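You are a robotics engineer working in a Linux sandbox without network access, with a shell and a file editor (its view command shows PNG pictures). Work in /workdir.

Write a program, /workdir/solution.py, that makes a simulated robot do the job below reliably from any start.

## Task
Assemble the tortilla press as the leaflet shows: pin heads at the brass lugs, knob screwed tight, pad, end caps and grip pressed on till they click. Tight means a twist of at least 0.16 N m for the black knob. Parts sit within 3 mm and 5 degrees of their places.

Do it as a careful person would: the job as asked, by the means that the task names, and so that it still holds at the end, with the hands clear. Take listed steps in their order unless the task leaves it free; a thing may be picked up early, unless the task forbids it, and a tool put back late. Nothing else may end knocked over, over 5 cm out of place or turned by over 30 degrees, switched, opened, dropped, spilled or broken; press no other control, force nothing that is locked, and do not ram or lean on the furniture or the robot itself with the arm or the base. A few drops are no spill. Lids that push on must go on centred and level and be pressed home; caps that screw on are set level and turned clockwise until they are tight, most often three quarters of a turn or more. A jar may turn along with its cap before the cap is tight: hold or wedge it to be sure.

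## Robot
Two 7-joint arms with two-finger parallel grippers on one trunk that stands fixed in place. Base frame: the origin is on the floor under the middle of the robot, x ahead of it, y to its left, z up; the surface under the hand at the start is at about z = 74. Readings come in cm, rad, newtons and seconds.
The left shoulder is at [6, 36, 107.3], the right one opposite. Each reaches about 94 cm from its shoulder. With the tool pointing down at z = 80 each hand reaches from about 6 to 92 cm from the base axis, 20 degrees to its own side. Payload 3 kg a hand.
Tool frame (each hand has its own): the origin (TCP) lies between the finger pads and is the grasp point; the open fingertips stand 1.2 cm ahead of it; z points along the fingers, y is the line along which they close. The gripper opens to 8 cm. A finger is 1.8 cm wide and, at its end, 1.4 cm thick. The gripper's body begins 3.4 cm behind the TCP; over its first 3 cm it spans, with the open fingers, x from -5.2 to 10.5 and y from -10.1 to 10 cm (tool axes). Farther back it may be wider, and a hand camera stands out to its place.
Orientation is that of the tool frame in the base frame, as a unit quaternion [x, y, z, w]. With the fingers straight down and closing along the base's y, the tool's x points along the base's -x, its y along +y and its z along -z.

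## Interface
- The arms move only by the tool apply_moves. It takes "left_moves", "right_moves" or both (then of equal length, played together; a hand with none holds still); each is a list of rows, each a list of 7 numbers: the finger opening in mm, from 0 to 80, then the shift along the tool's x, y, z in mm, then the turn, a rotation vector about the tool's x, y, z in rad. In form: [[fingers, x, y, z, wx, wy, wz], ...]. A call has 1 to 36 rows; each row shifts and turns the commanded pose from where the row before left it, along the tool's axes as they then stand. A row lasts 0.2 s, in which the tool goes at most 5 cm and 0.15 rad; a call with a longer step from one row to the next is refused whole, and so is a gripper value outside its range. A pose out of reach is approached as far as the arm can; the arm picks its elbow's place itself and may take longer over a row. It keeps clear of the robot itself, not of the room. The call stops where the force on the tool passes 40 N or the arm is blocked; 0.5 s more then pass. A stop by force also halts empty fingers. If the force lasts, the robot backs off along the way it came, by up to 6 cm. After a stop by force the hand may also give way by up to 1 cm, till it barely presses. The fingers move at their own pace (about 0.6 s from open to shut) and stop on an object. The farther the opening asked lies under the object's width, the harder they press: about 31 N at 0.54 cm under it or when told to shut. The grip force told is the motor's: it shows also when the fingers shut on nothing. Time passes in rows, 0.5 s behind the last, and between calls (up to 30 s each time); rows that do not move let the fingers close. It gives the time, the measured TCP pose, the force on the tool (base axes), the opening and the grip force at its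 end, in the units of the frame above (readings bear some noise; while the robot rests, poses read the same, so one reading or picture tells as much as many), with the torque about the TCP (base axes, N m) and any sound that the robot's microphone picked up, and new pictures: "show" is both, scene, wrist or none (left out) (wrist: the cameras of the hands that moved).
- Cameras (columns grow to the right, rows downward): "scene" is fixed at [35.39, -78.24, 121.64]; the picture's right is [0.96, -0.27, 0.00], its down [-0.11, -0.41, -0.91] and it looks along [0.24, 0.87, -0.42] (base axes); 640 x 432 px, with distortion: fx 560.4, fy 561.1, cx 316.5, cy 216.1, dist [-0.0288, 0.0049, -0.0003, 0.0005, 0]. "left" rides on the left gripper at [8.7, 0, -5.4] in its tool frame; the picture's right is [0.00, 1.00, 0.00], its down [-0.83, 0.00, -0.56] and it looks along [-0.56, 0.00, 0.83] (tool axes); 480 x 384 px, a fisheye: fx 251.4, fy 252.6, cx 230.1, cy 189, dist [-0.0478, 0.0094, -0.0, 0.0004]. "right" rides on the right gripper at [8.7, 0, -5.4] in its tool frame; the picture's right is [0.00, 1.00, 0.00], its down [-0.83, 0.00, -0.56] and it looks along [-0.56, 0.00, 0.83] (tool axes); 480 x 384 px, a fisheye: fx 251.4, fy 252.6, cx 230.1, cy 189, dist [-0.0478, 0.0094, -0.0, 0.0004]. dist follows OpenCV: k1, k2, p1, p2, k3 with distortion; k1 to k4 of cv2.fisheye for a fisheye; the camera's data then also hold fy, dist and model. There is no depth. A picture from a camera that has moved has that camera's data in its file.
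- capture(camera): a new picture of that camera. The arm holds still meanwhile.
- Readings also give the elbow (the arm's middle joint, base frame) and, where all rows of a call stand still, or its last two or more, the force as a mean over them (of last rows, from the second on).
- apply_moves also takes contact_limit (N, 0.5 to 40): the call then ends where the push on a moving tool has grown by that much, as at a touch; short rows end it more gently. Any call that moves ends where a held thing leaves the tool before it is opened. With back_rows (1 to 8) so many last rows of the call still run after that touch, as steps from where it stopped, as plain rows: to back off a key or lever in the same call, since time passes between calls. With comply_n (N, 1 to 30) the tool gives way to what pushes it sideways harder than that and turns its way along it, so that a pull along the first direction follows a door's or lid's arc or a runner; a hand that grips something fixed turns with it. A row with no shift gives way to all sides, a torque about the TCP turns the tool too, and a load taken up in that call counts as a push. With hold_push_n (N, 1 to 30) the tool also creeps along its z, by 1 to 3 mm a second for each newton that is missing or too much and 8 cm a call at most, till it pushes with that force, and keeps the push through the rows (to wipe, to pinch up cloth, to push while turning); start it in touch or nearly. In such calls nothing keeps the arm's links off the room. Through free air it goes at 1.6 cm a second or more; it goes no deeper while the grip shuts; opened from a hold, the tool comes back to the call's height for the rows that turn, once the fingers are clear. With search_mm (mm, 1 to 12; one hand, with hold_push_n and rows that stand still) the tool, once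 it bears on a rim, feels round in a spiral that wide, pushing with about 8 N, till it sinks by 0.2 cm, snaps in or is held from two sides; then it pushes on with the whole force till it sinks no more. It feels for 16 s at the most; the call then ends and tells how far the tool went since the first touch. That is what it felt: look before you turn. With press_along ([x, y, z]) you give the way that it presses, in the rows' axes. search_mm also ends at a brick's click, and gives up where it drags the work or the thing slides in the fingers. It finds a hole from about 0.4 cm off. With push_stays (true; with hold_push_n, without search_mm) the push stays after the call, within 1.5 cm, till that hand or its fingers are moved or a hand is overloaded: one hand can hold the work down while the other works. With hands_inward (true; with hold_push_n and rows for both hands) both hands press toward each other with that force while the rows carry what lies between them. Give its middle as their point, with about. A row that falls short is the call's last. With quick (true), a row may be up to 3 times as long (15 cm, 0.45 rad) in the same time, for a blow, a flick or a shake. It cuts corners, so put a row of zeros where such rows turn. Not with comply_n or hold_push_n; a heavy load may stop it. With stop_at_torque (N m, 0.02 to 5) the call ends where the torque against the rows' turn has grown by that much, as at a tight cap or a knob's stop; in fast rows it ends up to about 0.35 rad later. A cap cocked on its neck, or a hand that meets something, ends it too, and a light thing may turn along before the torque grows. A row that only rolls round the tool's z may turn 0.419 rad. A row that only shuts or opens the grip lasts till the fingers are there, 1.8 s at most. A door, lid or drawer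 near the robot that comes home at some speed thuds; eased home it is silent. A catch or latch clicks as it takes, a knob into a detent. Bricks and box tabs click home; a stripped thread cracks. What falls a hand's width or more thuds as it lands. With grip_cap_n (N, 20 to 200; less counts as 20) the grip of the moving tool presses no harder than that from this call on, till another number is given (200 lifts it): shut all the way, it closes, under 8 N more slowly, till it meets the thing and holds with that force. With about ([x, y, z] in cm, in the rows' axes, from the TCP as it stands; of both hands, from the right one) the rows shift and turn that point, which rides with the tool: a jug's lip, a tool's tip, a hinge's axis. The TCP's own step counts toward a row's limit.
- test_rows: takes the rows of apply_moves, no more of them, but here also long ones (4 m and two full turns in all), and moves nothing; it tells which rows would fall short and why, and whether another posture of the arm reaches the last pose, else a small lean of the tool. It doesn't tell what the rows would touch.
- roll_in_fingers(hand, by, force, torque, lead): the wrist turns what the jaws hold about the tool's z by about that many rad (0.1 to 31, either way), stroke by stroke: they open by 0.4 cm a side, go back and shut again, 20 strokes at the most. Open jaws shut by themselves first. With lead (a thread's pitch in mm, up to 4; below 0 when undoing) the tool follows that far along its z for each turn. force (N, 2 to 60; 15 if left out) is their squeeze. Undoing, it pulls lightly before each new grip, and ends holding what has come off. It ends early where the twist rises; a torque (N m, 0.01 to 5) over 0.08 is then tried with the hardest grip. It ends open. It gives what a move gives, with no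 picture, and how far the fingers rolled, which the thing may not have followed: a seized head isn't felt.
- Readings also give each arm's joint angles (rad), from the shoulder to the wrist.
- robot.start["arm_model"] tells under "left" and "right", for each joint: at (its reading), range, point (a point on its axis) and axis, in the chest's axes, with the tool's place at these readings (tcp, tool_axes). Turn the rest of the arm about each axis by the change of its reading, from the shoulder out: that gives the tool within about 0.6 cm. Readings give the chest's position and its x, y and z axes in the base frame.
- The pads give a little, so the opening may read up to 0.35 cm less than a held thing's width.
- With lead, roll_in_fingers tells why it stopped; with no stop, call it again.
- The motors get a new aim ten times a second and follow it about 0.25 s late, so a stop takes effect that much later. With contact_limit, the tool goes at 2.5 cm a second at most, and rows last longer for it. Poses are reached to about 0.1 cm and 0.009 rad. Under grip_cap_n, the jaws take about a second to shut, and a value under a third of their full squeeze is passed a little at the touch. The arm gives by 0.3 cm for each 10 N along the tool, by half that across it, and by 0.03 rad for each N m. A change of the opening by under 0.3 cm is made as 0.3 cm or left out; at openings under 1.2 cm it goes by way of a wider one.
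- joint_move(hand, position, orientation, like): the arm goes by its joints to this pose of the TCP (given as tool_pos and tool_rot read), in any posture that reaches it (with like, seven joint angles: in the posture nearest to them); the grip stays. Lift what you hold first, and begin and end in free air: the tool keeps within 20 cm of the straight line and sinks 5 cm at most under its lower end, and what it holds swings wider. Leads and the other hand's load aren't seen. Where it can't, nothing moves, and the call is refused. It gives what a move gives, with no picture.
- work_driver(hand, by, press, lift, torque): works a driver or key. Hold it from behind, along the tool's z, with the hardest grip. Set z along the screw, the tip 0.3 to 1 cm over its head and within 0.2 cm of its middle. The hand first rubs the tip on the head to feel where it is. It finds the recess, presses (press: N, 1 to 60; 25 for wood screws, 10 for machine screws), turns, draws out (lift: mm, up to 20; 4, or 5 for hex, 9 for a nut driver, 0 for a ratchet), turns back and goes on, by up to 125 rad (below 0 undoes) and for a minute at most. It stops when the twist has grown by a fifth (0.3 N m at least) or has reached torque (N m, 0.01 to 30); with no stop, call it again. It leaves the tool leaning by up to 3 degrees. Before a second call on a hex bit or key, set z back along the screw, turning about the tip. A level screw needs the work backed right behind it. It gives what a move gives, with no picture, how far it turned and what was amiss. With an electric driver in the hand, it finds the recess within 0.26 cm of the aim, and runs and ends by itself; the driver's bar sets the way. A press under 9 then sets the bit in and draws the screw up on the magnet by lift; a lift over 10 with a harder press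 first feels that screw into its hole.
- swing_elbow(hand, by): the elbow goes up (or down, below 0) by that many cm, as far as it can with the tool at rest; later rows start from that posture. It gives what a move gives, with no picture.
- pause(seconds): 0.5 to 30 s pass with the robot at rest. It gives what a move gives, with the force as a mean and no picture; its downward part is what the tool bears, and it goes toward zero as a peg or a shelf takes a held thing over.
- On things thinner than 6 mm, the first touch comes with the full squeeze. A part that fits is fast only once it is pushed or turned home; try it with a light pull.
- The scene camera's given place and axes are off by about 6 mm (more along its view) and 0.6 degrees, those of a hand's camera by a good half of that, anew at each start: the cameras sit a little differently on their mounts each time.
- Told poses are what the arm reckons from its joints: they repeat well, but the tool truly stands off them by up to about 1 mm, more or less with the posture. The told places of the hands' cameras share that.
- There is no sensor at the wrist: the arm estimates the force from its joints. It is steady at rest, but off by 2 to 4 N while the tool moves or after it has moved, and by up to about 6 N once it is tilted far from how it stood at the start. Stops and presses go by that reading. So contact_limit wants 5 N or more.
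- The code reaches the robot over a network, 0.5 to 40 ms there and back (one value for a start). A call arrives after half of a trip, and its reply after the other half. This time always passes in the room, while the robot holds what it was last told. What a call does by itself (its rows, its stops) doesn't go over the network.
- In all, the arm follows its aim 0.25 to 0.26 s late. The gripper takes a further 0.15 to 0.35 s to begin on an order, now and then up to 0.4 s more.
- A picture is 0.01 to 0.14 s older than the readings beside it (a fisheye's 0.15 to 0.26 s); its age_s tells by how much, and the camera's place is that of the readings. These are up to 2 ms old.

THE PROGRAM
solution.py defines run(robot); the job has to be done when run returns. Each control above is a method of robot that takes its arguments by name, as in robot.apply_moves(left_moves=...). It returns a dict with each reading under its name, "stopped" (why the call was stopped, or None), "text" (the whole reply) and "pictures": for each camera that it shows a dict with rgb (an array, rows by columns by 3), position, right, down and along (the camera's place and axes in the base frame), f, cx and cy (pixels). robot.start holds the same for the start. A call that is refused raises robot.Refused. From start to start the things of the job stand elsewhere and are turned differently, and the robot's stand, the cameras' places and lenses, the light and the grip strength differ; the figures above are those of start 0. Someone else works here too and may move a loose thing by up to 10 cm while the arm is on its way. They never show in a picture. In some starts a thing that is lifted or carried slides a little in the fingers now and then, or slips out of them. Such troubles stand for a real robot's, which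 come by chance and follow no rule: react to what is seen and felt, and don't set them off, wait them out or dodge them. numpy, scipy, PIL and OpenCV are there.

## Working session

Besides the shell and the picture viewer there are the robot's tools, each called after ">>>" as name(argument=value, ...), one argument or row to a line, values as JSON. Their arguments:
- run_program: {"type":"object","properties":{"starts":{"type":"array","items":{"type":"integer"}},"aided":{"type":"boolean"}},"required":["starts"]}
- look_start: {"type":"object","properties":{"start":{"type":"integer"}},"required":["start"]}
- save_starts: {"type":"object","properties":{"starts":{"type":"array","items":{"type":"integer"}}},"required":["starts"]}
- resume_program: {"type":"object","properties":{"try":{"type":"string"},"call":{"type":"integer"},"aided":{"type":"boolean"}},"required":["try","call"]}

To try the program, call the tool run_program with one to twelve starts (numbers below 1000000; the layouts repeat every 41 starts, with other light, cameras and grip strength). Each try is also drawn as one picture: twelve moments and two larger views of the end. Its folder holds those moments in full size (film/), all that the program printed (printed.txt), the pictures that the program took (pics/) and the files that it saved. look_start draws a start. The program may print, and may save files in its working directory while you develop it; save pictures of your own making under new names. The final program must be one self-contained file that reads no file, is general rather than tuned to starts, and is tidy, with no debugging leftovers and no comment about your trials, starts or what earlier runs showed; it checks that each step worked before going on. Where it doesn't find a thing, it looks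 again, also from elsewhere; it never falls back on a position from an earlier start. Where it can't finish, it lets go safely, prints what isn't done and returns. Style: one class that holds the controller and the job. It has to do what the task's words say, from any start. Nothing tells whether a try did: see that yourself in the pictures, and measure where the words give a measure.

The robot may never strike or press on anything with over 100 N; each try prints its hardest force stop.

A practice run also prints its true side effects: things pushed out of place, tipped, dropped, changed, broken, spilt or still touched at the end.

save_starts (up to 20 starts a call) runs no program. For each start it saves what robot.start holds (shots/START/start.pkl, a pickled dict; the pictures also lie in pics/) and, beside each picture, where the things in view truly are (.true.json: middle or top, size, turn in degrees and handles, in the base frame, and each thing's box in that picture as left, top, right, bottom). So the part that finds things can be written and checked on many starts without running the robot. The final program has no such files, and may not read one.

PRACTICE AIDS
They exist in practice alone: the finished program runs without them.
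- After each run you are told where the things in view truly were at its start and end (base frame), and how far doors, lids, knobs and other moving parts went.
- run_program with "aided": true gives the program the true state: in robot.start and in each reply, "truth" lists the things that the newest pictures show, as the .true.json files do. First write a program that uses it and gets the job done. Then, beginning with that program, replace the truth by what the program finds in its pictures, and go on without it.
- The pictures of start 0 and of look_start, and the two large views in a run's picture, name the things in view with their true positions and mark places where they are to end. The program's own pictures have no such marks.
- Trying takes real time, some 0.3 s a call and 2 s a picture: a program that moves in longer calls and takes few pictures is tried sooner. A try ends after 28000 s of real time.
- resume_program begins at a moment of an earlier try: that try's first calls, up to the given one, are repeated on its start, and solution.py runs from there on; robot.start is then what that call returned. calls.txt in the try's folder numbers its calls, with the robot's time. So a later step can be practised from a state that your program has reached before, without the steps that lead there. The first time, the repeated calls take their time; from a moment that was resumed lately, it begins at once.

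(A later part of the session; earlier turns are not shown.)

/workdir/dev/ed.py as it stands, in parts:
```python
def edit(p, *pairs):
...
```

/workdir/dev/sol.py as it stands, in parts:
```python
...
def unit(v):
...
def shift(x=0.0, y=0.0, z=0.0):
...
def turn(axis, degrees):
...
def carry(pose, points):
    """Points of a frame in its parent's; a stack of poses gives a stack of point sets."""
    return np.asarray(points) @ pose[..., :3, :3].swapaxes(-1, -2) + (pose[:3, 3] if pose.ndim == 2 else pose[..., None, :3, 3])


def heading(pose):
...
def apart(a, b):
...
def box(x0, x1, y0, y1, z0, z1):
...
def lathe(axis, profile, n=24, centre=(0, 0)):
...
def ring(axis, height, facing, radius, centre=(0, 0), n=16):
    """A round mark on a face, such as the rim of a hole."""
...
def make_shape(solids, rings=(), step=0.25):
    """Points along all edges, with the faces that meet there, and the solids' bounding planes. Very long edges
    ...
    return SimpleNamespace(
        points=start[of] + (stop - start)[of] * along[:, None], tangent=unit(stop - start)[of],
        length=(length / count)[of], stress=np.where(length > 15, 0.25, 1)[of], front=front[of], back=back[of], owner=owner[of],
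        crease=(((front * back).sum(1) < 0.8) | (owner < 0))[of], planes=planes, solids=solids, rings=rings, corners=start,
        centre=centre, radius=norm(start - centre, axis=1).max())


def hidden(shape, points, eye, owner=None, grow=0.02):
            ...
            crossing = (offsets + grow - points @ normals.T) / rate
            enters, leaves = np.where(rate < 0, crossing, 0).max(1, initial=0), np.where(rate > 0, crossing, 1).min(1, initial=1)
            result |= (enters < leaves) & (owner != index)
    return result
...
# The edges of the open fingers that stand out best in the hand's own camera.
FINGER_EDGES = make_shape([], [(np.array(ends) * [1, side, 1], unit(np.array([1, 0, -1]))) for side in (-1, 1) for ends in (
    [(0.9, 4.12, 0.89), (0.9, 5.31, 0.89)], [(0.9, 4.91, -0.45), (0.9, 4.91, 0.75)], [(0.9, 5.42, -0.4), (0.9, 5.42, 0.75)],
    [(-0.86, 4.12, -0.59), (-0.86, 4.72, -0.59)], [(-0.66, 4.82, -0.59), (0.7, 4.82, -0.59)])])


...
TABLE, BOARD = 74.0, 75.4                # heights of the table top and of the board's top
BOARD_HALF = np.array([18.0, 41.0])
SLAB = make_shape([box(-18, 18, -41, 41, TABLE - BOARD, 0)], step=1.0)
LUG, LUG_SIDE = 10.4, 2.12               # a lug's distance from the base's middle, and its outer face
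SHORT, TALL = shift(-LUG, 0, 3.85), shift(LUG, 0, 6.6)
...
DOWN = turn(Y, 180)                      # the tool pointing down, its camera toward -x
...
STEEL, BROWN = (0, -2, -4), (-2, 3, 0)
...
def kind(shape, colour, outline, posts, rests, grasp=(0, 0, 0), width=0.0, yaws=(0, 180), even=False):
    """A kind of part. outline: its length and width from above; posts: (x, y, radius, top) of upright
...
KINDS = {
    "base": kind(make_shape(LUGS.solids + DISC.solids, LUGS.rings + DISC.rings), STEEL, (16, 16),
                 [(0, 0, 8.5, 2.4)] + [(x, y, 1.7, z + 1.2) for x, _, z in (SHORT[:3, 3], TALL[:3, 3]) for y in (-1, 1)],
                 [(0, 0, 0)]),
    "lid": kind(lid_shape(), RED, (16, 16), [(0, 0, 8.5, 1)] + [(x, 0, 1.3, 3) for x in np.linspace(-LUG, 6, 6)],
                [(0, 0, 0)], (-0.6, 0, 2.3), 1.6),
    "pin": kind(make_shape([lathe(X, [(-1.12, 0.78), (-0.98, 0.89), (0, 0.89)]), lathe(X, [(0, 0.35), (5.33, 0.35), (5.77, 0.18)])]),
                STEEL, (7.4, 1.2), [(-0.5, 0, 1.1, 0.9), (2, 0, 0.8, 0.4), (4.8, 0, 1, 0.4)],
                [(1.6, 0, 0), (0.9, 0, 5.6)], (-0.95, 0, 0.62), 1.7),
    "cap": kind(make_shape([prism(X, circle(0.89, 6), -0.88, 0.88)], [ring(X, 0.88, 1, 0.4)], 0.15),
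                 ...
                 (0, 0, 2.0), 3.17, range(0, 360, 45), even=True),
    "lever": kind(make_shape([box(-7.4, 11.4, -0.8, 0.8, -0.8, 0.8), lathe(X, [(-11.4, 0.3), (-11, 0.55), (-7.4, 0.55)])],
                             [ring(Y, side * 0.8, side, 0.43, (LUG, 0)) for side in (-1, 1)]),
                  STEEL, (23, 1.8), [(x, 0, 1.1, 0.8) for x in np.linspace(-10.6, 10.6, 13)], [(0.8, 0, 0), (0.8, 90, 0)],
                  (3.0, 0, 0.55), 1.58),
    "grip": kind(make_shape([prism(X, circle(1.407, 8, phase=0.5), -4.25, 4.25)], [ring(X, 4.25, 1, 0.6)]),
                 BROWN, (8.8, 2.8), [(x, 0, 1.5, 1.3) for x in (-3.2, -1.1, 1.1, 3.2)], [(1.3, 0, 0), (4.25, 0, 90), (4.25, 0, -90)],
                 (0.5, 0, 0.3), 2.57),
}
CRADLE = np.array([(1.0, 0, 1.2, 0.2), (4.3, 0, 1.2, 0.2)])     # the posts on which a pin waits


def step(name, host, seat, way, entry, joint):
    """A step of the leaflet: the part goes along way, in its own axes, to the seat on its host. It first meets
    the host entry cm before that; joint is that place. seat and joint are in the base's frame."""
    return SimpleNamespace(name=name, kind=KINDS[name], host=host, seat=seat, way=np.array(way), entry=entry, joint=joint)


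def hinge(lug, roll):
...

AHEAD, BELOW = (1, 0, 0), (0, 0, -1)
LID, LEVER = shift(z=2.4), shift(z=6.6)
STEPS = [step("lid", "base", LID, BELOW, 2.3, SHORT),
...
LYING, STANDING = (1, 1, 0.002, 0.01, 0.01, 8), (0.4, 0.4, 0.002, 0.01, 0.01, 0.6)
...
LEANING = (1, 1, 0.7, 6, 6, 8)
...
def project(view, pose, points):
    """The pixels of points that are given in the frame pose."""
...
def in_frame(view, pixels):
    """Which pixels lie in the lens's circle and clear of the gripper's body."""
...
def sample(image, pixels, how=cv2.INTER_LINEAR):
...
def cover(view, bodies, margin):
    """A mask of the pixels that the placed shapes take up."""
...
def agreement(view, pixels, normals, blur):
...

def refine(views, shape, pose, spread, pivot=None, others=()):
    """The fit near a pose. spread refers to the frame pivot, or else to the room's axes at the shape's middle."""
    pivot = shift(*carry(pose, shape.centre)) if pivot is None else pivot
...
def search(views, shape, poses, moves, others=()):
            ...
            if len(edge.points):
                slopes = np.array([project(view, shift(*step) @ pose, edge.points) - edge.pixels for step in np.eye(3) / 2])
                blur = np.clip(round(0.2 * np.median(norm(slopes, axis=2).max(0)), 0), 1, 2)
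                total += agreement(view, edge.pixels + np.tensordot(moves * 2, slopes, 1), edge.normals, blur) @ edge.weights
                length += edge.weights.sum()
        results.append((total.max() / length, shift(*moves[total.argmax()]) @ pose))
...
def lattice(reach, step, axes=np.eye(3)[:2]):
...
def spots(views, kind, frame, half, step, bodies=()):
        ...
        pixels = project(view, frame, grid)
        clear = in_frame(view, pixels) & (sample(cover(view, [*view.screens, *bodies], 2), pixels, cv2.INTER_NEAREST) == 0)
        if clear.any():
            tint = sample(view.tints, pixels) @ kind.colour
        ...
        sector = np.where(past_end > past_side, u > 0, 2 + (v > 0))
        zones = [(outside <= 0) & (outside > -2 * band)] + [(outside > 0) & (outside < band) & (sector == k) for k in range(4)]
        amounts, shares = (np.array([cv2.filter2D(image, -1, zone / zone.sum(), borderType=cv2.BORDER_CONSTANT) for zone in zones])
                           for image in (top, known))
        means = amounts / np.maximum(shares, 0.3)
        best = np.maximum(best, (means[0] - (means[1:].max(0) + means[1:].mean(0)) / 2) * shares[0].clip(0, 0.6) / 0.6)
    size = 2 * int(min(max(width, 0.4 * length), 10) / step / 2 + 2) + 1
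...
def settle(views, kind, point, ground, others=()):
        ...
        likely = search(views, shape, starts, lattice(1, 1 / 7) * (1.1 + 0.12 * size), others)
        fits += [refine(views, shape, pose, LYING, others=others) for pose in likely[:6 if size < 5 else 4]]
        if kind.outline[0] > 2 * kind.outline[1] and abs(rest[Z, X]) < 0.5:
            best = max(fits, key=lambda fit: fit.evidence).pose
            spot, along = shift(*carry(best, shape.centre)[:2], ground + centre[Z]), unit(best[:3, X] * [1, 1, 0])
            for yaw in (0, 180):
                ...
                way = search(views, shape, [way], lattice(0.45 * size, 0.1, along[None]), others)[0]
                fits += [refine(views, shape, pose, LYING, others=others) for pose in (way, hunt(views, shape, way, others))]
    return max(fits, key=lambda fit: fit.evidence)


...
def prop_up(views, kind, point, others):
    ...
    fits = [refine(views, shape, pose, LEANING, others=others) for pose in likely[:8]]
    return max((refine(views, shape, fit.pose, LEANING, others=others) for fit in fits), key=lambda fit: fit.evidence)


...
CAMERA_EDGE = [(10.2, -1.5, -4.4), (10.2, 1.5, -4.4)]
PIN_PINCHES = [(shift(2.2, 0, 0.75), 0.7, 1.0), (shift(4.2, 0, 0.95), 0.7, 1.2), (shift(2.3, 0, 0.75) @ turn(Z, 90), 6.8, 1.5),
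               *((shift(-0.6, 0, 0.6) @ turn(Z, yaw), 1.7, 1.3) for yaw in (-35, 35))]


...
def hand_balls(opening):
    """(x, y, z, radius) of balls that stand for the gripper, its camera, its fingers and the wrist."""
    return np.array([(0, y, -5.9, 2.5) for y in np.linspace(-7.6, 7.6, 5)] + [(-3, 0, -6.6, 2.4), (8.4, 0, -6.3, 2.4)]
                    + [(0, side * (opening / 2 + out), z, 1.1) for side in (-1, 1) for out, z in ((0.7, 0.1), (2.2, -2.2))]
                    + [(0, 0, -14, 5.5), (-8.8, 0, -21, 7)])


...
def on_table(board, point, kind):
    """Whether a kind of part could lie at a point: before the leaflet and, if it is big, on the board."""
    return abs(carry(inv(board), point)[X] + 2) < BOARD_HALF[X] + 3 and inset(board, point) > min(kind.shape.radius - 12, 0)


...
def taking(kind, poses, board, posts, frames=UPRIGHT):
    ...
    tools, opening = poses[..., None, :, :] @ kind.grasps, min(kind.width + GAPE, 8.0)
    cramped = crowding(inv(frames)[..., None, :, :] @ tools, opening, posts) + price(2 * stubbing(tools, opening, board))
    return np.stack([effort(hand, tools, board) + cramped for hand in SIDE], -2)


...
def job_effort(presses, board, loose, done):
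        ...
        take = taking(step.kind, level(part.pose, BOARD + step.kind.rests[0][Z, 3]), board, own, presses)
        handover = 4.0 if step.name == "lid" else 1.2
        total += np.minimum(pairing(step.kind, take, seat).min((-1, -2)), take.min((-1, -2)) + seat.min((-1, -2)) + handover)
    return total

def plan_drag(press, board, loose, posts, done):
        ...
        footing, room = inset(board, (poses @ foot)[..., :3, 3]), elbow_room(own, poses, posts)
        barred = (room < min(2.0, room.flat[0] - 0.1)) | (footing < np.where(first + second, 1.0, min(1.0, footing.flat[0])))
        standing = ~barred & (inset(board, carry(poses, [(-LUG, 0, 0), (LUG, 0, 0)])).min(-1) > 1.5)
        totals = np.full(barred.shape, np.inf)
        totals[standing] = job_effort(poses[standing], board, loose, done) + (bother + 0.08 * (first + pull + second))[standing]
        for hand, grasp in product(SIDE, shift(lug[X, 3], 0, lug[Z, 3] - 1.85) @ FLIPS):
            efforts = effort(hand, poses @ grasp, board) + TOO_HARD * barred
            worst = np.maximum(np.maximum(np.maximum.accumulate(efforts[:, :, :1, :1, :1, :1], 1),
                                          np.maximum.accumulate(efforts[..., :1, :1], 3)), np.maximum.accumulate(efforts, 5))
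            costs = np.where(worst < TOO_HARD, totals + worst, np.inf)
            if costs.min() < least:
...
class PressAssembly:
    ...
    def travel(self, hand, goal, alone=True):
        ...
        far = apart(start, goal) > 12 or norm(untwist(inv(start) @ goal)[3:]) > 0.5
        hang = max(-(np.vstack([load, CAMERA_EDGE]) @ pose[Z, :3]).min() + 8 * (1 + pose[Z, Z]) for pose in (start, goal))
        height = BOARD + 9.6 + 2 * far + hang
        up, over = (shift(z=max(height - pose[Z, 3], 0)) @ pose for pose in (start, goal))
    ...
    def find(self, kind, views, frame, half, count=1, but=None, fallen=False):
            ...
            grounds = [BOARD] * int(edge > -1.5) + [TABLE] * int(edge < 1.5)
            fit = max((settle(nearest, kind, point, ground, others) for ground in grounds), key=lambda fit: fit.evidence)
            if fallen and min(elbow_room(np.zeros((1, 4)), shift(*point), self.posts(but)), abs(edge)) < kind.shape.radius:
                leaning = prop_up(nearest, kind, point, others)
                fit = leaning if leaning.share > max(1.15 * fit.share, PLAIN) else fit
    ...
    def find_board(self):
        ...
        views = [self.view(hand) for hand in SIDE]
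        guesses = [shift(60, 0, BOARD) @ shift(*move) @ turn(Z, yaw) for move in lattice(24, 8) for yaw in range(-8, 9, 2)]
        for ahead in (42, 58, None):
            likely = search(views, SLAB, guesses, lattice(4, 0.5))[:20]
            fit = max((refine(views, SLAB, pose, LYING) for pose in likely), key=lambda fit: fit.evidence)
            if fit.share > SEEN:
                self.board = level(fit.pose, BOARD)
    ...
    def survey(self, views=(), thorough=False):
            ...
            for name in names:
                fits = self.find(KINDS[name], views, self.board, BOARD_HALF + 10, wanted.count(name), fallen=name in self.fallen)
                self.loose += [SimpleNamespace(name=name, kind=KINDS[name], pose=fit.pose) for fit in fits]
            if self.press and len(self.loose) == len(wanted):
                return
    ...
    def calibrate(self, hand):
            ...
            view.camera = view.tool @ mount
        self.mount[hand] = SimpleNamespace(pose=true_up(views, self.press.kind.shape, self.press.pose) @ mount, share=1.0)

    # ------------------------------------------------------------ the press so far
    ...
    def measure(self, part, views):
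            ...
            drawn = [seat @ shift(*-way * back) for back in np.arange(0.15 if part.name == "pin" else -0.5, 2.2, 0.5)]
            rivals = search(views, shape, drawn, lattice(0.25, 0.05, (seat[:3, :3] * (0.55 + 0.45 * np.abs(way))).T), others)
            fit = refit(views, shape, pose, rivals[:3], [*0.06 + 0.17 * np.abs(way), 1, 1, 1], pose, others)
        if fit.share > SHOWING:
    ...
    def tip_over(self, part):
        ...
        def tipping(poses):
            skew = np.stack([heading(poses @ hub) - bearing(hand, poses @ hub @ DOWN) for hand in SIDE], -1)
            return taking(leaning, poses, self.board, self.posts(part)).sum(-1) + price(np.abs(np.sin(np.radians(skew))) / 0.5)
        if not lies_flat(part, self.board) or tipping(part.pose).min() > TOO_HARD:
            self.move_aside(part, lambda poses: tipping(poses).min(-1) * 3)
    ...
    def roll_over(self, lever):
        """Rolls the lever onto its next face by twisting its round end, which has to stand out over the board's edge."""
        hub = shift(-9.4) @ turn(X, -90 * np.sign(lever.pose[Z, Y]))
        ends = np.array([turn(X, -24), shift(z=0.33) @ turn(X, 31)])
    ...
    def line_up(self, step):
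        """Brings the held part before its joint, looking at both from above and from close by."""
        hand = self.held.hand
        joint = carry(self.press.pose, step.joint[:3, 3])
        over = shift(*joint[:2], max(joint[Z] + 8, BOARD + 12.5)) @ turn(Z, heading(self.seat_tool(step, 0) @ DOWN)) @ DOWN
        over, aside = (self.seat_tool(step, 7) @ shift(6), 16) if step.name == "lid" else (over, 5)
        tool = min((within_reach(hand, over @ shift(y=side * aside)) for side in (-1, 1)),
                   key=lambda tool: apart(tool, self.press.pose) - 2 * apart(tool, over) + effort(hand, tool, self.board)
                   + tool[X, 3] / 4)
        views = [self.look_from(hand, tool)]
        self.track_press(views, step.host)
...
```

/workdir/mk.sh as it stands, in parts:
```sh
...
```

```bash
cd /workdir && cp -r src src_038pre && cat dev/ed.py && ./py - <<'EOF'
from ed import edit
edit('a',
('''    return np.asarray(points) @ pose[..., :3, :3].swapaxes(-1, -2) + (pose[:3, 3] if pose.ndim == 2 else pose[..., None, :3, 3])
''','''    origin = pose[:3, 3] if pose.ndim == 2 else pose[..., None, :3, 3]
    return np.asarray(points) @ pose[..., :3, :3].swapaxes(-1, -2) + origin
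'''),
('''        points=start[of] + (stop - start)[of] * along[:, None], tangent=unit(stop - start)[of],
        length=(length / count)[of], stress=np.where(length > 15, 0.25, 1)[of], front=front[of], back=back[of], owner=owner[of],
        crease=(((front * back).sum(1) < 0.8) | (owner < 0))[of], planes=planes, solids=solids, rings=rings, corners=start,
        centre=centre, radius=norm(start - centre, axis=1).max())
''','''        points=start[of] + (stop - start)[of] * along[:, None], tangent=unit(stop - start)[of],
        length=(length / count)[of], stress=np.where(length > 15, 0.25, 1)[of], front=front[of], back=back[of],
        owner=owner[of], crease=(((front * back).sum(1) < 0.8) | (owner < 0))[of], planes=planes, solids=solids,
        rings=rings, corners=start, centre=centre, radius=norm(start - centre, axis=1).max())
'''),
('''            enters, leaves = np.where(rate < 0, crossing, 0).max(1, initial=0), np.where(rate > 0, crossing, 1).min(1, initial=1)
''','''            enters = np.where(rate < 0, crossing, 0).max(1, initial=0)
            leaves = np.where(rate > 0, crossing, 1).min(1, initial=1)
'''),
('''FINGER_EDGES = make_shape([], [(np.array(ends) * [1, side, 1], unit(np.array([1, 0, -1]))) for side in (-1, 1) for ends in (
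    [(0.9, 4.12, 0.89), (0.9, 5.31, 0.89)], [(0.9, 4.91, -0.45), (0.9, 4.91, 0.75)], [(0.9, 5.42, -0.4), (0.9, 5.42, 0.75)],
    [(-0.86, 4.12, -0.59), (-0.86, 4.72, -0.59)], [(-0.66, 4.82, -0.59), (0.7, 4.82, -0.59)])])
''','''FINGER_LINES = np.array([[(0.9, 4.12, 0.89), (0.9, 5.31, 0.89)], [(0.9, 4.91, -0.45), (0.9, 4.91, 0.75)],
                         [(0.9, 5.42, -0.4), (0.9, 5.42, 0.75)], [(-0.86, 4.12, -0.59), (-0.86, 4.72, -0.59)],
                         [(-0.66, 4.82, -0.59), (0.7, 4.82, -0.59)]])
FINGER_EDGES = make_shape([], [(ends * [1, side, 1], unit(np.array([1, 0, -1])))
                               for side in (-1, 1) for ends in FINGER_LINES])
'''),
('''                 [(0, 0, 8.5, 2.4)] + [(x, y, 1.7, z + 1.2) for x, _, z in (SHORT[:3, 3], TALL[:3, 3]) for y in (-1, 1)],
''','''                 [(0, 0, 8.5, 2.4)] + [(lug[X, 3], y, 1.7, lug[Z, 3] + 1.2) for lug in (SHORT, TALL) for y in (-1, 1)],
'''),
('''    "pin": kind(make_shape([lathe(X, [(-1.12, 0.78), (-0.98, 0.89), (0, 0.89)]), lathe(X, [(0, 0.35), (5.33, 0.35), (5.77, 0.18)])]),
''','''    "pin": kind(make_shape([lathe(X, [(-1.12, 0.78), (-0.98, 0.89), (0, 0.89)]),
                            lathe(X, [(0, 0.35), (5.33, 0.35), (5.77, 0.18)])]),
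'''),
('''    "lever": kind(make_shape([box(-7.4, 11.4, -0.8, 0.8, -0.8, 0.8), lathe(X, [(-11.4, 0.3), (-11, 0.55), (-7.4, 0.55)])],
                             [ring(Y, side * 0.8, side, 0.43, (LUG, 0)) for side in (-1, 1)]),
                  STEEL, (23, 1.8), [(x, 0, 1.1, 0.8) for x in np.linspace(-10.6, 10.6, 13)], [(0.8, 0, 0), (0.8, 90, 0)],
                  (3.0, 0, 0.55), 1.58),
''','''    "lever": kind(make_shape([box(-7.4, 11.4, -0.8, 0.8, -0.8, 0.8),
                              lathe(X, [(-11.4, 0.3), (-11, 0.55), (-7.4, 0.55)])],
                             [ring(Y, side * 0.8, side, 0.43, (LUG, 0)) for side in (-1, 1)]),
                  STEEL, (23, 1.8), [(x, 0, 1.1, 0.8) for x in np.linspace(-10.6, 10.6, 13)],
                  [(0.8, 0, 0), (0.8, 90, 0)], (3.0, 0, 0.55), 1.58),
'''),
('''                 BROWN, (8.8, 2.8), [(x, 0, 1.5, 1.3) for x in (-3.2, -1.1, 1.1, 3.2)], [(1.3, 0, 0), (4.25, 0, 90), (4.25, 0, -90)],
                 (0.5, 0, 0.3), 2.57),
''','''                 BROWN, (8.8, 2.8), [(x, 0, 1.5, 1.3) for x in (-3.2, -1.1, 1.1, 3.2)],
                 [(1.3, 0, 0), (4.25, 0, 90), (4.25, 0, -90)], (0.5, 0, 0.3), 2.57),
'''),
('''    return SimpleNamespace(name=name, kind=KINDS[name], host=host, seat=seat, way=np.array(way), entry=entry, joint=joint)
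''','''    return SimpleNamespace(name=name, kind=KINDS[name], host=host, seat=seat, way=np.array(way), entry=entry,
                           joint=joint)
'''),
('''CRADLE = np.array([(1.0, 0, 1.2, 0.2), (4.3, 0, 1.2, 0.2)])     # the posts on which a pin waits
''','''CRADLE = np.array([(1.0, 0, 1.2, 0.2), (4.3, 0, 1.2, 0.2)])     # the posts on which a pin waits
AHEAD, BELOW = (1, 0, 0), (0, 0, -1)
'''),
('''AHEAD, BELOW = (1, 0, 0), (0, 0, -1)
LID, LEVER''','''LID, LEVER'''),
)
edit('b',
('''                slopes = np.array([project(view, shift(*step) @ pose, edge.points) - edge.pixels for step in np.eye(3) / 2])
                blur = np.clip(round(0.2 * np.median(norm(slopes, axis=2).max(0)), 0), 1, 2)
                total += agreement(view, edge.pixels + np.tensordot(moves * 2, slopes, 1), edge.normals, blur) @ edge.weights
''','''                slopes = [project(view, shift(*step) @ pose, edge.points) - edge.pixels for step in np.eye(3) / 2]
                blur = np.clip(round(0.2 * np.median(norm(slopes, axis=2).max(0)), 0), 1, 2)
                pixels = edge.pixels + np.tensordot(moves * 2, slopes, 1)
                total += agreement(view, pixels, edge.normals, blur) @ edge.weights
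'''),
('''        clear = in_frame(view, pixels) & (sample(cover(view, [*view.screens, *bodies], 2), pixels, cv2.INTER_NEAREST) == 0)
''','''        taken = sample(cover(view, [*view.screens, *bodies], 2), pixels, cv2.INTER_NEAREST)
        clear = in_frame(view, pixels) & (taken == 0)
'''),
('''        zones = [(outside <= 0) & (outside > -2 * band)] + [(outside > 0) & (outside < band) & (sector == k) for k in range(4)]
        amounts, shares = (np.array([cv2.filter2D(image, -1, zone / zone.sum(), borderType=cv2.BORDER_CONSTANT) for zone in zones])
                           for image in (top, known))
''','''        zones = [(outside <= 0) & (outside > -2 * band)]
        zones += [(outside > 0) & (outside < band) & (sector == k) for k in range(4)]
        amounts, shares = (np.array([cv2.filter2D(image, -1, zone / zone.sum(), borderType=cv2.BORDER_CONSTANT)
                                     for zone in zones]) for image in (top, known))
'''),
('''                fits += [refine(views, shape, pose, LYING, others=others) for pose in (way, hunt(views, shape, way, others))]
''','''                fits += [refine(views, shape, pose, LYING, others=others)
                         for pose in (way, hunt(views, shape, way, others))]
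'''),
)
edit('c',
('''PIN_PINCHES = [(shift(2.2, 0, 0.75), 0.7, 1.0), (shift(4.2, 0, 0.95), 0.7, 1.2), (shift(2.3, 0, 0.75) @ turn(Z, 90), 6.8, 1.5),
''','''PIN_PINCHES = [(shift(2.2, 0, 0.75), 0.7, 1.0), (shift(4.2, 0, 0.95), 0.7, 1.2),
               (shift(2.3, 0, 0.75) @ turn(Z, 90), 6.8, 1.5),
'''),
('''    return np.array([(0, y, -5.9, 2.5) for y in np.linspace(-7.6, 7.6, 5)] + [(-3, 0, -6.6, 2.4), (8.4, 0, -6.3, 2.4)]
                    + [(0, side * (opening / 2 + out), z, 1.1) for side in (-1, 1) for out, z in ((0.7, 0.1), (2.2, -2.2))]
                    + [(0, 0, -14, 5.5), (-8.8, 0, -21, 7)])
''','''    body = [(0, y, -5.9, 2.5) for y in np.linspace(-7.6, 7.6, 5)] + [(-3, 0, -6.6, 2.4), (8.4, 0, -6.3, 2.4)]
    fingers = [(0, side * (opening / 2 + out), z, 1.1) for side in (-1, 1) for out, z in ((0.7, 0.1), (2.2, -2.2))]
    return np.array(body + fingers + [(0, 0, -14, 5.5), (-8.8, 0, -21, 7)])
'''),
('''    return abs(carry(inv(board), point)[X] + 2) < BOARD_HALF[X] + 3 and inset(board, point) > min(kind.shape.radius - 12, 0)
''','''    before_leaflet = abs(carry(inv(board), point)[X] + 2) < BOARD_HALF[X] + 3
    return before_leaflet and inset(board, point) > min(kind.shape.radius - 12, 0)
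'''),
('''    cramped = crowding(inv(frames)[..., None, :, :] @ tools, opening, posts) + price(2 * stubbing(tools, opening, board))
''','''    cramped = crowding(inv(frames)[..., None, :, :] @ tools, opening, posts)
    cramped = cramped + price(2 * stubbing(tools, opening, board))
'''),
('''        handover = 4.0 if step.name == "lid" else 1.2
        total += np.minimum(pairing(step.kind, take, seat).min((-1, -2)), take.min((-1, -2)) + seat.min((-1, -2)) + handover)
''','''        handed_over = take.min((-1, -2)) + seat.min((-1, -2)) + (4.0 if step.name == "lid" else 1.2)
        total += np.minimum(pairing(step.kind, take, seat).min((-1, -2)), handed_over)
'''),
('''        barred = (room < min(2.0, room.flat[0] - 0.1)) | (footing < np.where(first + second, 1.0, min(1.0, footing.flat[0])))
''','''        barred = room < min(2.0, room.flat[0] - 0.1)
        barred |= footing < np.where(first + second, 1.0, min(1.0, footing.flat[0]))
'''),
('''        totals[standing] = job_effort(poses[standing], board, loose, done) + (bother + 0.08 * (first + pull + second))[standing]
''','''        totals[standing] = job_effort(poses[standing], board, loose, done)
        totals += bother + 0.08 * (first + pull + second)
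'''),
('''            worst = np.maximum(np.maximum(np.maximum.accumulate(efforts[:, :, :1, :1, :1, :1], 1),
                                          np.maximum.accumulate(efforts[..., :1, :1], 3)), np.maximum.accumulate(efforts, 5))
''','''            worst = np.maximum.accumulate(efforts[:, :, :1, :1, :1, :1], 1)
            worst = np.maximum(worst, np.maximum.accumulate(efforts[..., :1, :1], 3))
            worst = np.maximum(worst, np.maximum.accumulate(efforts, 5))
'''),
)
edit('d',
('''        hang = max(-(np.vstack([load, CAMERA_EDGE]) @ pose[Z, :3]).min() + 8 * (1 + pose[Z, Z]) for pose in (start, goal))
''','''        lowest = np.vstack([load, CAMERA_EDGE])
        hang = max(-(lowest @ pose[Z, :3]).min() + 8 * (1 + pose[Z, Z]) for pose in (start, goal))
'''),
('''            fit = max((settle(nearest, kind, point, ground, others) for ground in grounds), key=lambda fit: fit.evidence)
            if fallen and min(elbow_room(np.zeros((1, 4)), shift(*point), self.posts(but)), abs(edge)) < kind.shape.radius:
''','''            fit = best_of(settle(nearest, kind, point, ground, others) for ground in grounds)
            room = elbow_room(np.zeros((1, 4)), shift(*point), self.posts(but))
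            if fallen and min(room, abs(edge)) < kind.shape.radius:
'''),
('''        guesses = [shift(60, 0, BOARD) @ shift(*move) @ turn(Z, yaw) for move in lattice(24, 8) for yaw in range(-8, 9, 2)]
''','''        guesses = [shift(*move + (60, 0, BOARD)) @ turn(Z, yaw) for move in lattice(24, 8) for yaw in range(-8, 9, 2)]
'''),
('''            fit = max((refine(views, SLAB, pose, LYING) for pose in likely), key=lambda fit: fit.evidence)
''','''            fit = best_of(refine(views, SLAB, pose, LYING) for pose in likely)
'''),
('''                fits = self.find(KINDS[name], views, self.board, BOARD_HALF + 10, wanted.count(name), fallen=name in self.fallen)
''','''                fits = self.find(KINDS[name], views, self.board, BOARD_HALF + 10, wanted.count(name),
                                 fallen=name in self.fallen)
'''),
('''        self.mount[hand] = SimpleNamespace(pose=true_up(views, self.press.kind.shape, self.press.pose) @ mount, share=1.0)
''','''        correction = true_up(views, self.press.kind.shape, self.press.pose)
        self.mount[hand] = SimpleNamespace(pose=correction @ mount, share=1.0)
'''),
('''            rivals = search(views, shape, drawn, lattice(0.25, 0.05, (seat[:3, :3] * (0.55 + 0.45 * np.abs(way))).T), others)
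''','''            moves = lattice(0.25, 0.05, (seat[:3, :3] * (0.55 + 0.45 * np.abs(way))).T)
            rivals = search(views, shape, drawn, moves, others)
'''),
('''            return taking(leaning, poses, self.board, self.posts(part)).sum(-1) + price(np.abs(np.sin(np.radians(skew))) / 0.5)
''','''            twisted = price(np.abs(np.sin(np.radians(skew))) / 0.5)
            return taking(leaning, poses, self.board, self.posts(part)).sum(-1) + twisted
'''),
('''        """Rolls the lever onto its next face by twisting its round end, which has to stand out over the board's edge."""
''','''        """Rolls the lever onto its next face by twisting its round end, which has to jut over the board's edge."""
'''),
('''        hand = self.held.hand
        joint = carry(self.press.pose, step.joint[:3, 3])
        over = shift(*joint[:2], max(joint[Z] + 8, BOARD + 12.5)) @ turn(Z, heading(self.seat_tool(step, 0) @ DOWN)) @ DOWN
''','''        hand, yaw = self.held.hand, heading(self.seat_tool(step, 0) @ DOWN)
        joint = carry(self.press.pose, step.joint[:3, 3])
        over = shift(*joint[:2], max(joint[Z] + 8, BOARD + 12.5)) @ turn(Z, yaw) @ DOWN
'''),
('''                   key=lambda tool: apart(tool, self.press.pose) - 2 * apart(tool, over) + effort(hand, tool, self.board)
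                   + tool[X, 3] / 4)
''','''                   key=lambda tool: apart(tool, self.press.pose) - 2 * apart(tool, over) + tool[X, 3] / 4
                   + effort(hand, tool, self.board))
'''),
)
edit('b',
('''def refine(views, shape, pose, spread, pivot=None, others=()):
''','''def best_of(fits):
    return max(fits, key=lambda fit: fit.evidence)


def refine(views, shape, pose, spread, pivot=None, others=()):
'''),
('''            best = max(fits, key=lambda fit: fit.evidence).pose
''','''            best = best_of(fits).pose
'''),
('''                         for pose in (way, hunt(views, shape, way, others))]
    return max(fits, key=lambda fit: fit.evidence)
''','''                         for pose in (way, hunt(views, shape, way, others))]
    return best_of(fits)
'''),
('''    return max((refine(views, shape, fit.pose, LEANING, others=others) for fit in fits), key=lambda fit: fit.evidence)
''','''    return best_of(refine(views, shape, fit.pose, LEANING, others=others) for fit in fits)
'''),
)
EOF
awk 'length>120{print FILENAME":"FNR": "length}' src/*.py; ./mk.sh dev; cat dev/tail.py; cat dev/t5.py | head -40
```

```text
def edit(p, *pairs):
    p='/workdir/src/'+{'a':'a_geometry','b':'b_seeing','c':'c_planning','d':'d_job'}[p]+'.py'
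    s=open(p).read()
    for a,b in pairs:
        if isinstance(a,tuple):
            assert s.count(a[0])==1,(s.count(a[0]),a[0])
            i=s.index(a[0]); j=s.index(a[1],i); s=s[:i]+b+s[j:]
        else:
            assert s.count(a)==1,(s.count(a),a); s=s.replace(a,b)
    open(p,'w').write(s)


# ================= DEV RECORDER (never part of the final file) =================
import pickle, re, time, traceback, functools
np.set_printoptions(precision=2, suppress=True, linewidth=200)
_LOG = open('log.txt', 'w'); _S = SimpleNamespace(n=0, depth=0, truth=None, job=None, calls=0, views=0, t0=time.time())
def log(*a): print(' ' * _S.depth + ' '.join(str(x) for x in a), file=_LOG, flush=True)
_NAMES = {'press': 'press base', 'base': 'press base', 'lid': 'press lid', 'lever': 'press lever', 'grip': 'wooden grip', 'knob': 'black knob', 'pad': 'white pad', 'pin': 'steel pin', 'cap': 'black end cap'}
def _err(name, pose):
    ts = [t for t in (_S.truth or []) if t['name'] == _NAMES.get(name)]
    if not ts: return 'no truth'
    c = carry(pose, KINDS['base' if name == 'press' else name].shape.centre - ((0, 0, .6) if name in ('press', 'base') else 0))
    t = min(ts, key=lambda t: norm(c - t['centre']))
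    return 'err %s dyaw %.1f tilt %s' % (c - t['centre'], (np.degrees(np.arctan2(pose[1, 0], pose[0, 0])) - t['yaw'] + 90) % 360 - 180, t['tilt'])
class _Robot:
    def __init__(s, r): s.r = r; s.start = r.start; s.Refused = r.Refused; _S.truth = r.start.get('truth')
    def __getattr__(s, name):
        def call(**kw):
            try: rep = getattr(s.r, name)(**kw)
            except s.Refused as e: log('REFUSED', name, kw.get('position'), kw.get('like'), str(e)[:300]); _S.calls += 1; raise
            _S.calls += 1
            if rep.get('pictures'): _S.truth = rep.get('truth')
            hand = kw.get('hand') or ('left' if 'left_moves' in kw else 'right')
            notes = [l[:150] for l in rep['text'].split('\n') if l.strip() and not re.match(r'(left_|right_|clock|chest|left joints|right joints|stops so|hardest|picture|truth)', l)]
            opts = {k: v for k, v in kw.items() if not k.endswith('moves') and k not in ('show', 'hand', 'position', 'orientation', 'like')}
            if name == 'joint_move': opts = 't %.0f elbow %s q3 %.2f' % (rep['clock'], np.round(rep[hand + '_elbow']), rep[hand + '_joint angles'][2])
            if notes or opts:
                log('.%d' % _S.calls, hand[0], name[:5], opts, 'at', np.array(rep[hand + '_tool_pos']), 'F', rep[hand + '_contact_force'], 'op', rep[hand + '_opening'], *notes)
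            return rep
        return call
def _wrap(name):
    f = getattr(PressAssembly, name)
    @functools.wraps(f)
    def g(self, *a, **k):
        what = [getattr(x, 'name', x) for x in a if isinstance(x, str) or hasattr(x, 'name')] if name != 'do_step' else [a[0], STEPS[a[0]].name]
        log('>', name, *what, '@%d' % _S.calls); _S.depth += 1
        try: return f(self, *a, **k)
        except RuntimeError as e:
            if not getattr(e, 'told', 0): log('!! SETBACK', e); e.told = 1
            raise
        finally: _S.depth -= 1
    setattr(PressAssembly, name, g)
for _n in 'calibrate thread_pin slip_on survey locate place_base do_step pick put_down move_aside tip_over roll_over line_up lower push_on slide_in press_grip inspect click_cap screw_knob recover set_right withdraw'.split():
    if hasattr(PressAssembly, _n): _wrap(_n)
def _after(name):
    def deco(h):
        f = getattr(PressAssembly, name)
        def g(self, *a, **k):
            r = f(self, *a, **k); h(self, r, *a, **k); return r
        setattr(PressAssembly, name, g)
    return deco
@_after('view')
def _(self, v, hand):
    _S.views += 1; v.name = 'v%03d' % _S.views; p = dict(self.reading['pictures'][hand]); p['rgb'] = cv2.imencode('.png', p['rgb'])[1]
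    state = dict(board=self.board, press=self.press and self.press.pose, fitted=[(q.name, q.place) for q in self.fitted], loose=[(q.name, q.pose) for q in self.loose],
                 held=self.held and (self.held.part.name, self.held.hand, self.held.hold), mount=self.mount[hand].pose, hand=hand)
    pickle.dump(dict(pic=p, truth=_S.truth, read={k: x for k, x in self.reading.items() if k not in ('pictures', 'truth')}, state=state), open(v.name + '.pkl', 'wb'))
_refit = refit
def refit(*a, **k):
    _S.fit = _refit(*a, **k)
    if a[1] is LUGS: _S.lugs = _S.fit
    return _S.fit
def _share(views, shape, pose, others=()): return '%s share %.2f' % ([v.name for v in views], judge(views, shape, pose, others).share)
@_after('track')
def _(self, r, part, views): log('track', part.name, _share(views, part.kind.shape, part.pose, self.bodies(part)), _err(part.name, part.pose))
@_after('measure')
def _(self, r, part, views, *a): log('measure', part.name, [v.name for v in views], 'share %.2f' % _S.fit.share, 'misfit', self.misfit(part) * np.repeat([1, 57.3], 3), _err(part.name, self.press.pose @ part.place))
@_after('sense_hold')
def _(self, r, v): log('hold', v.name, 'share %.2f' % _S.fit.share, min((untwist(self.held.hold @ g) * np.repeat([1, 57.3], 3) for g in self.held.part.kind.grasps), key=norm), _err(self.held.part.name, self.tool(v.hand) @ self.held.hold))
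@_after('find')
def _(self, r, kind, views, *a, **k):
    name = next((n for n in KINDS if KINDS[n] is kind), 'press')
    log('find', name, views[-1].name, *['| share %.2f at %s h %.0f up %.2f %s' % (f.share, f.pose[:3, 3], heading(f.pose), f.pose[2, 2], _err(name, f.pose)) for f in r])
@_after('track_press')
def _(self, r, views, *a): log("press", [v.name for v in views], 'share %.2f' % _S.lugs.share, 'at', self.press.pose[:2, 3], '%.1f' % heading(self.press.pose), _err('press', self.press.pose))
@_after('home_in')
def _(self, r, hand, goal):
    u = untwist(inv(goal) @ self.tool(hand)) * np.repeat([1, 57.3], 3)
    if norm(u[:3]) > .07 or norm(u[3:]) > .5: log('home_in', hand[0], u)
@_after('short_by')
def _(self, r, step): log('short_by %.2f' % r)
@_after('set_fingers')
def _(self, r, hand, op): log('fingers', hand[0], '%.1f' % op, r)
TRIES = 9
_true_up = true_up
def true_up(*a):
    r = _true_up(*a); log('true_up', untwist(r) * np.repeat([1, 57.3], 3)); return r
def dev_run(job): job.run()
def run(robot):
    job = PressAssembly(_Robot(robot))
    try: dev_run(job)
    except Exception: log(traceback.format_exc()); print(traceback.format_exc()[-700:])
    log('calls', _S.calls, 'views', _S.views, 'clock', job.reading['clock'], 'real %.0f' % (time.time() - _S.t0))
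    print('setbacks:', [l.strip()[11:] for l in open('log.txt') if '!! SETBACK' in l])
# planner with creep and noise
from ut import *
rng=np.random.default_rng(int(sys.argv[3]))
def steps(press,board,loose):
    w=list(loose); d=''
    own=np.vstack([KINDS["base"].posts] + [posts_at(st.kind.posts, st.seat) for st in STEPS if st.way[Z]])
    for st in STEPS:
        part=next(p for p in w if p.name==st.name); w=[o for o in w if o is not part]
        take=taking(st.kind,part.pose,board,own,press); seat=seating(st,press,board); pr=pairing(st.kind,take,seat)
        d+=' '+('.' if pr.min()<10 else ('rel' if take.min()+seat.min()<10 else 'BAD%s(%.0f,%.0f)'%(st.name,take.min(),seat.min())))
    return d
for s in eval(sys.argv[1]):
  out=[]
  for rep in range(int(sys.argv[2])):
    board,press,loose=true_world(s)
    press=press@shift(*rng.normal(0,.2,2))@turn(Z,rng.normal(0,.5))
    posts=np.vstack([posts_at(p.kind.posts,p.pose) for p in loose]); seq=''; tr=''
    for k in range(7):
        p=plan_drag(press,board,loose,posts,0)
        if p is None: break
        pull=sum(abs(heading(inv(a)@b))<1 and (inv(a)@b)[0,3] for a,b in zip(p[2],p[2][1:]))
        press=p[2][-1]@shift(-pull*rng.uniform(0,.2))@shift(*rng.normal(0,.4,2))@turn(Z,rng.normal(0,2)); seq+='T' if p[1][0,3]>0 else 'S'
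        tr+=' %s(%.0f,%.0f,%.0f)e%.0f'%(seq[-1],*press[:2,3],heading(press),job_effort(press,board,loose,0))
    e=job_effort(press,board,loose,0); out.append('%s %.1f'%(seq,e))
    if e>10: print('  BAD',s,tr,steps(press,board,loose),'room %.1f'%elbow_room(KINDS['base'].posts,press,posts),'inset',inset(board,carry(press,[(-LUG,0,0),(LUG,0,0)])))
  print(s,out,flush=True)
```

```bash
cd /workdir && awk 'length>120{print FILENAME":"FNR": "length}' src/*.py; ./mk.sh dev; (time ./py dev/t5.py "[0,3,9,34]" 1 1) 2>&1 | tail; head -20 dev/t_find.py; ls
```

```text
0 ['TS 3.0']
3 ['S 2.6']
9 ['SS 2.0']
34 ['T 2.2']

real	0m3.323s
user	0m3.364s
sys	0m0.080s
# regression of find() on recorded close looks: t_find.py names [glob]
from ut import *
import re
from multiprocessing import Pool
names=sys.argv[1].split(',')
def one(a):
    d,name,n,old=a
    vs=V(d,n-1,n); j=job_of(vs[1]); P=[p for p in j.loose if p.name==name]
    tool=vs[1].tool; part=min(P,key=lambda p:apart(p.pose,tool)) if P else None
    if not part: return None
    mid=shift(*carry(part.pose,part.kind.shape.centre)-part.pose[:3,3])@part.pose
    f=j.find(part.kind,vs,mid,(14,14),but=part)
    if not f: return '%s %s v%d none (old %s)'%(d,name,n,old)
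    e,dy,t=err(name,f[0].pose,vs[1].truth)
    if e is None: return None
    bad=norm(e[:2])>.3 or abs(e[2])>.09
    return ('%s %s v%d %s (old %s)'%(d,name,n,show(name,f[0],vs[1].truth),old)) if bad else 'ok'
A=[]
for d in sorted(glob.glob('/workdir/runs/'+(sys.argv[2] if len(sys.argv)>2 else '03[235]*'))):
    L=open(d+'/log.txt').read().split('\n')
dev
lg
m0.png
m1.png
mk.sh
pics
py
runs
shots
solution.py
src
src_033
src_035
src_037
src_038pre
start0
tab.py
```

```bash
cd /workdir && (time ./py dev/t_find.py cap,grip,pin '037_3[12]') 2>&1 | tail -8; python3 - <<'EOF'
import ast,re
src=open('/workdir/dev/sol.py').read()
t=ast.parse(src)
names=set()
for n in ast.walk(t):
    if isinstance(n,(ast.FunctionDef,ast.ClassDef)): names.add(n.name)
for n in t.body:
    if isinstance(n,ast.Assign):
        for x in ast.walk(n.targets[0]):
            if isinstance(x,ast.Name): names.add(x.id)
    if isinstance(n,(ast.Import,ast.ImportFrom)):
        for a in n.names: names.add(a.asname or a.name)
for k in sorted(names):
    if len(re.findall(r'\b'+k+r'\b',src))<2: print('unused',k)
# unused locals / args
for f in ast.walk(t):
    if isinstance(f,ast.FunctionDef):
        st={x.id for x in ast.walk(f) if isinstance(x,ast.Name) and isinstance(x.ctx,ast.Store)}|{a.arg for a in f.args.args}
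        ld={x.id for x in ast.walk(f) if isinstance(x,ast.Name) and isinstance(x.ctx,ast.Load)}
        u=st-ld-{'_','self'}
        if u: print(f.name,u)
EOF
```

```text
0 ok of 0


real	0m0.348s
user	0m0.499s
sys	0m0.032s
unused __init__
```

```bash
cd /workdir && ls runs | tail -15; sed -n 20,40p dev/t_find.py; (time ./py dev/t_find.py cap,grip,pin '037*3[12]') 2>&1 | tail -8
```

```text
036_start19
036_start21
036_start23
037_start24
037_start25
037_start26
037_start28
037_start29
037_start30
037_start31
037_start32
037_start34
037_start37
037_start39
037_start40
    L=open(d+'/log.txt').read().split('\n')
    for i,l in enumerate(L):
        m=re.match(r'\s*find (\w+) v(\d+)(?: \| share (\S+))?',l)
        if m and m.group(1) in names and any('> locate' in x for x in L[max(0,i-4):i]) and int(m.group(2))>5 and 'survey' not in L[i-1]: A.append((d.split('/')[-1],m.group(1),int(m.group(2)),m.group(3)))
with Pool(os.cpu_count()) as p: R=p.map(one,A)
print(sum(r=='ok' for r in R),'ok of',len(R)); print('\n'.join(r for r in R if r and r!='ok'))
15 ok of 15


real	0m13.235s
user	0m25.871s
sys	0m0.120s
```

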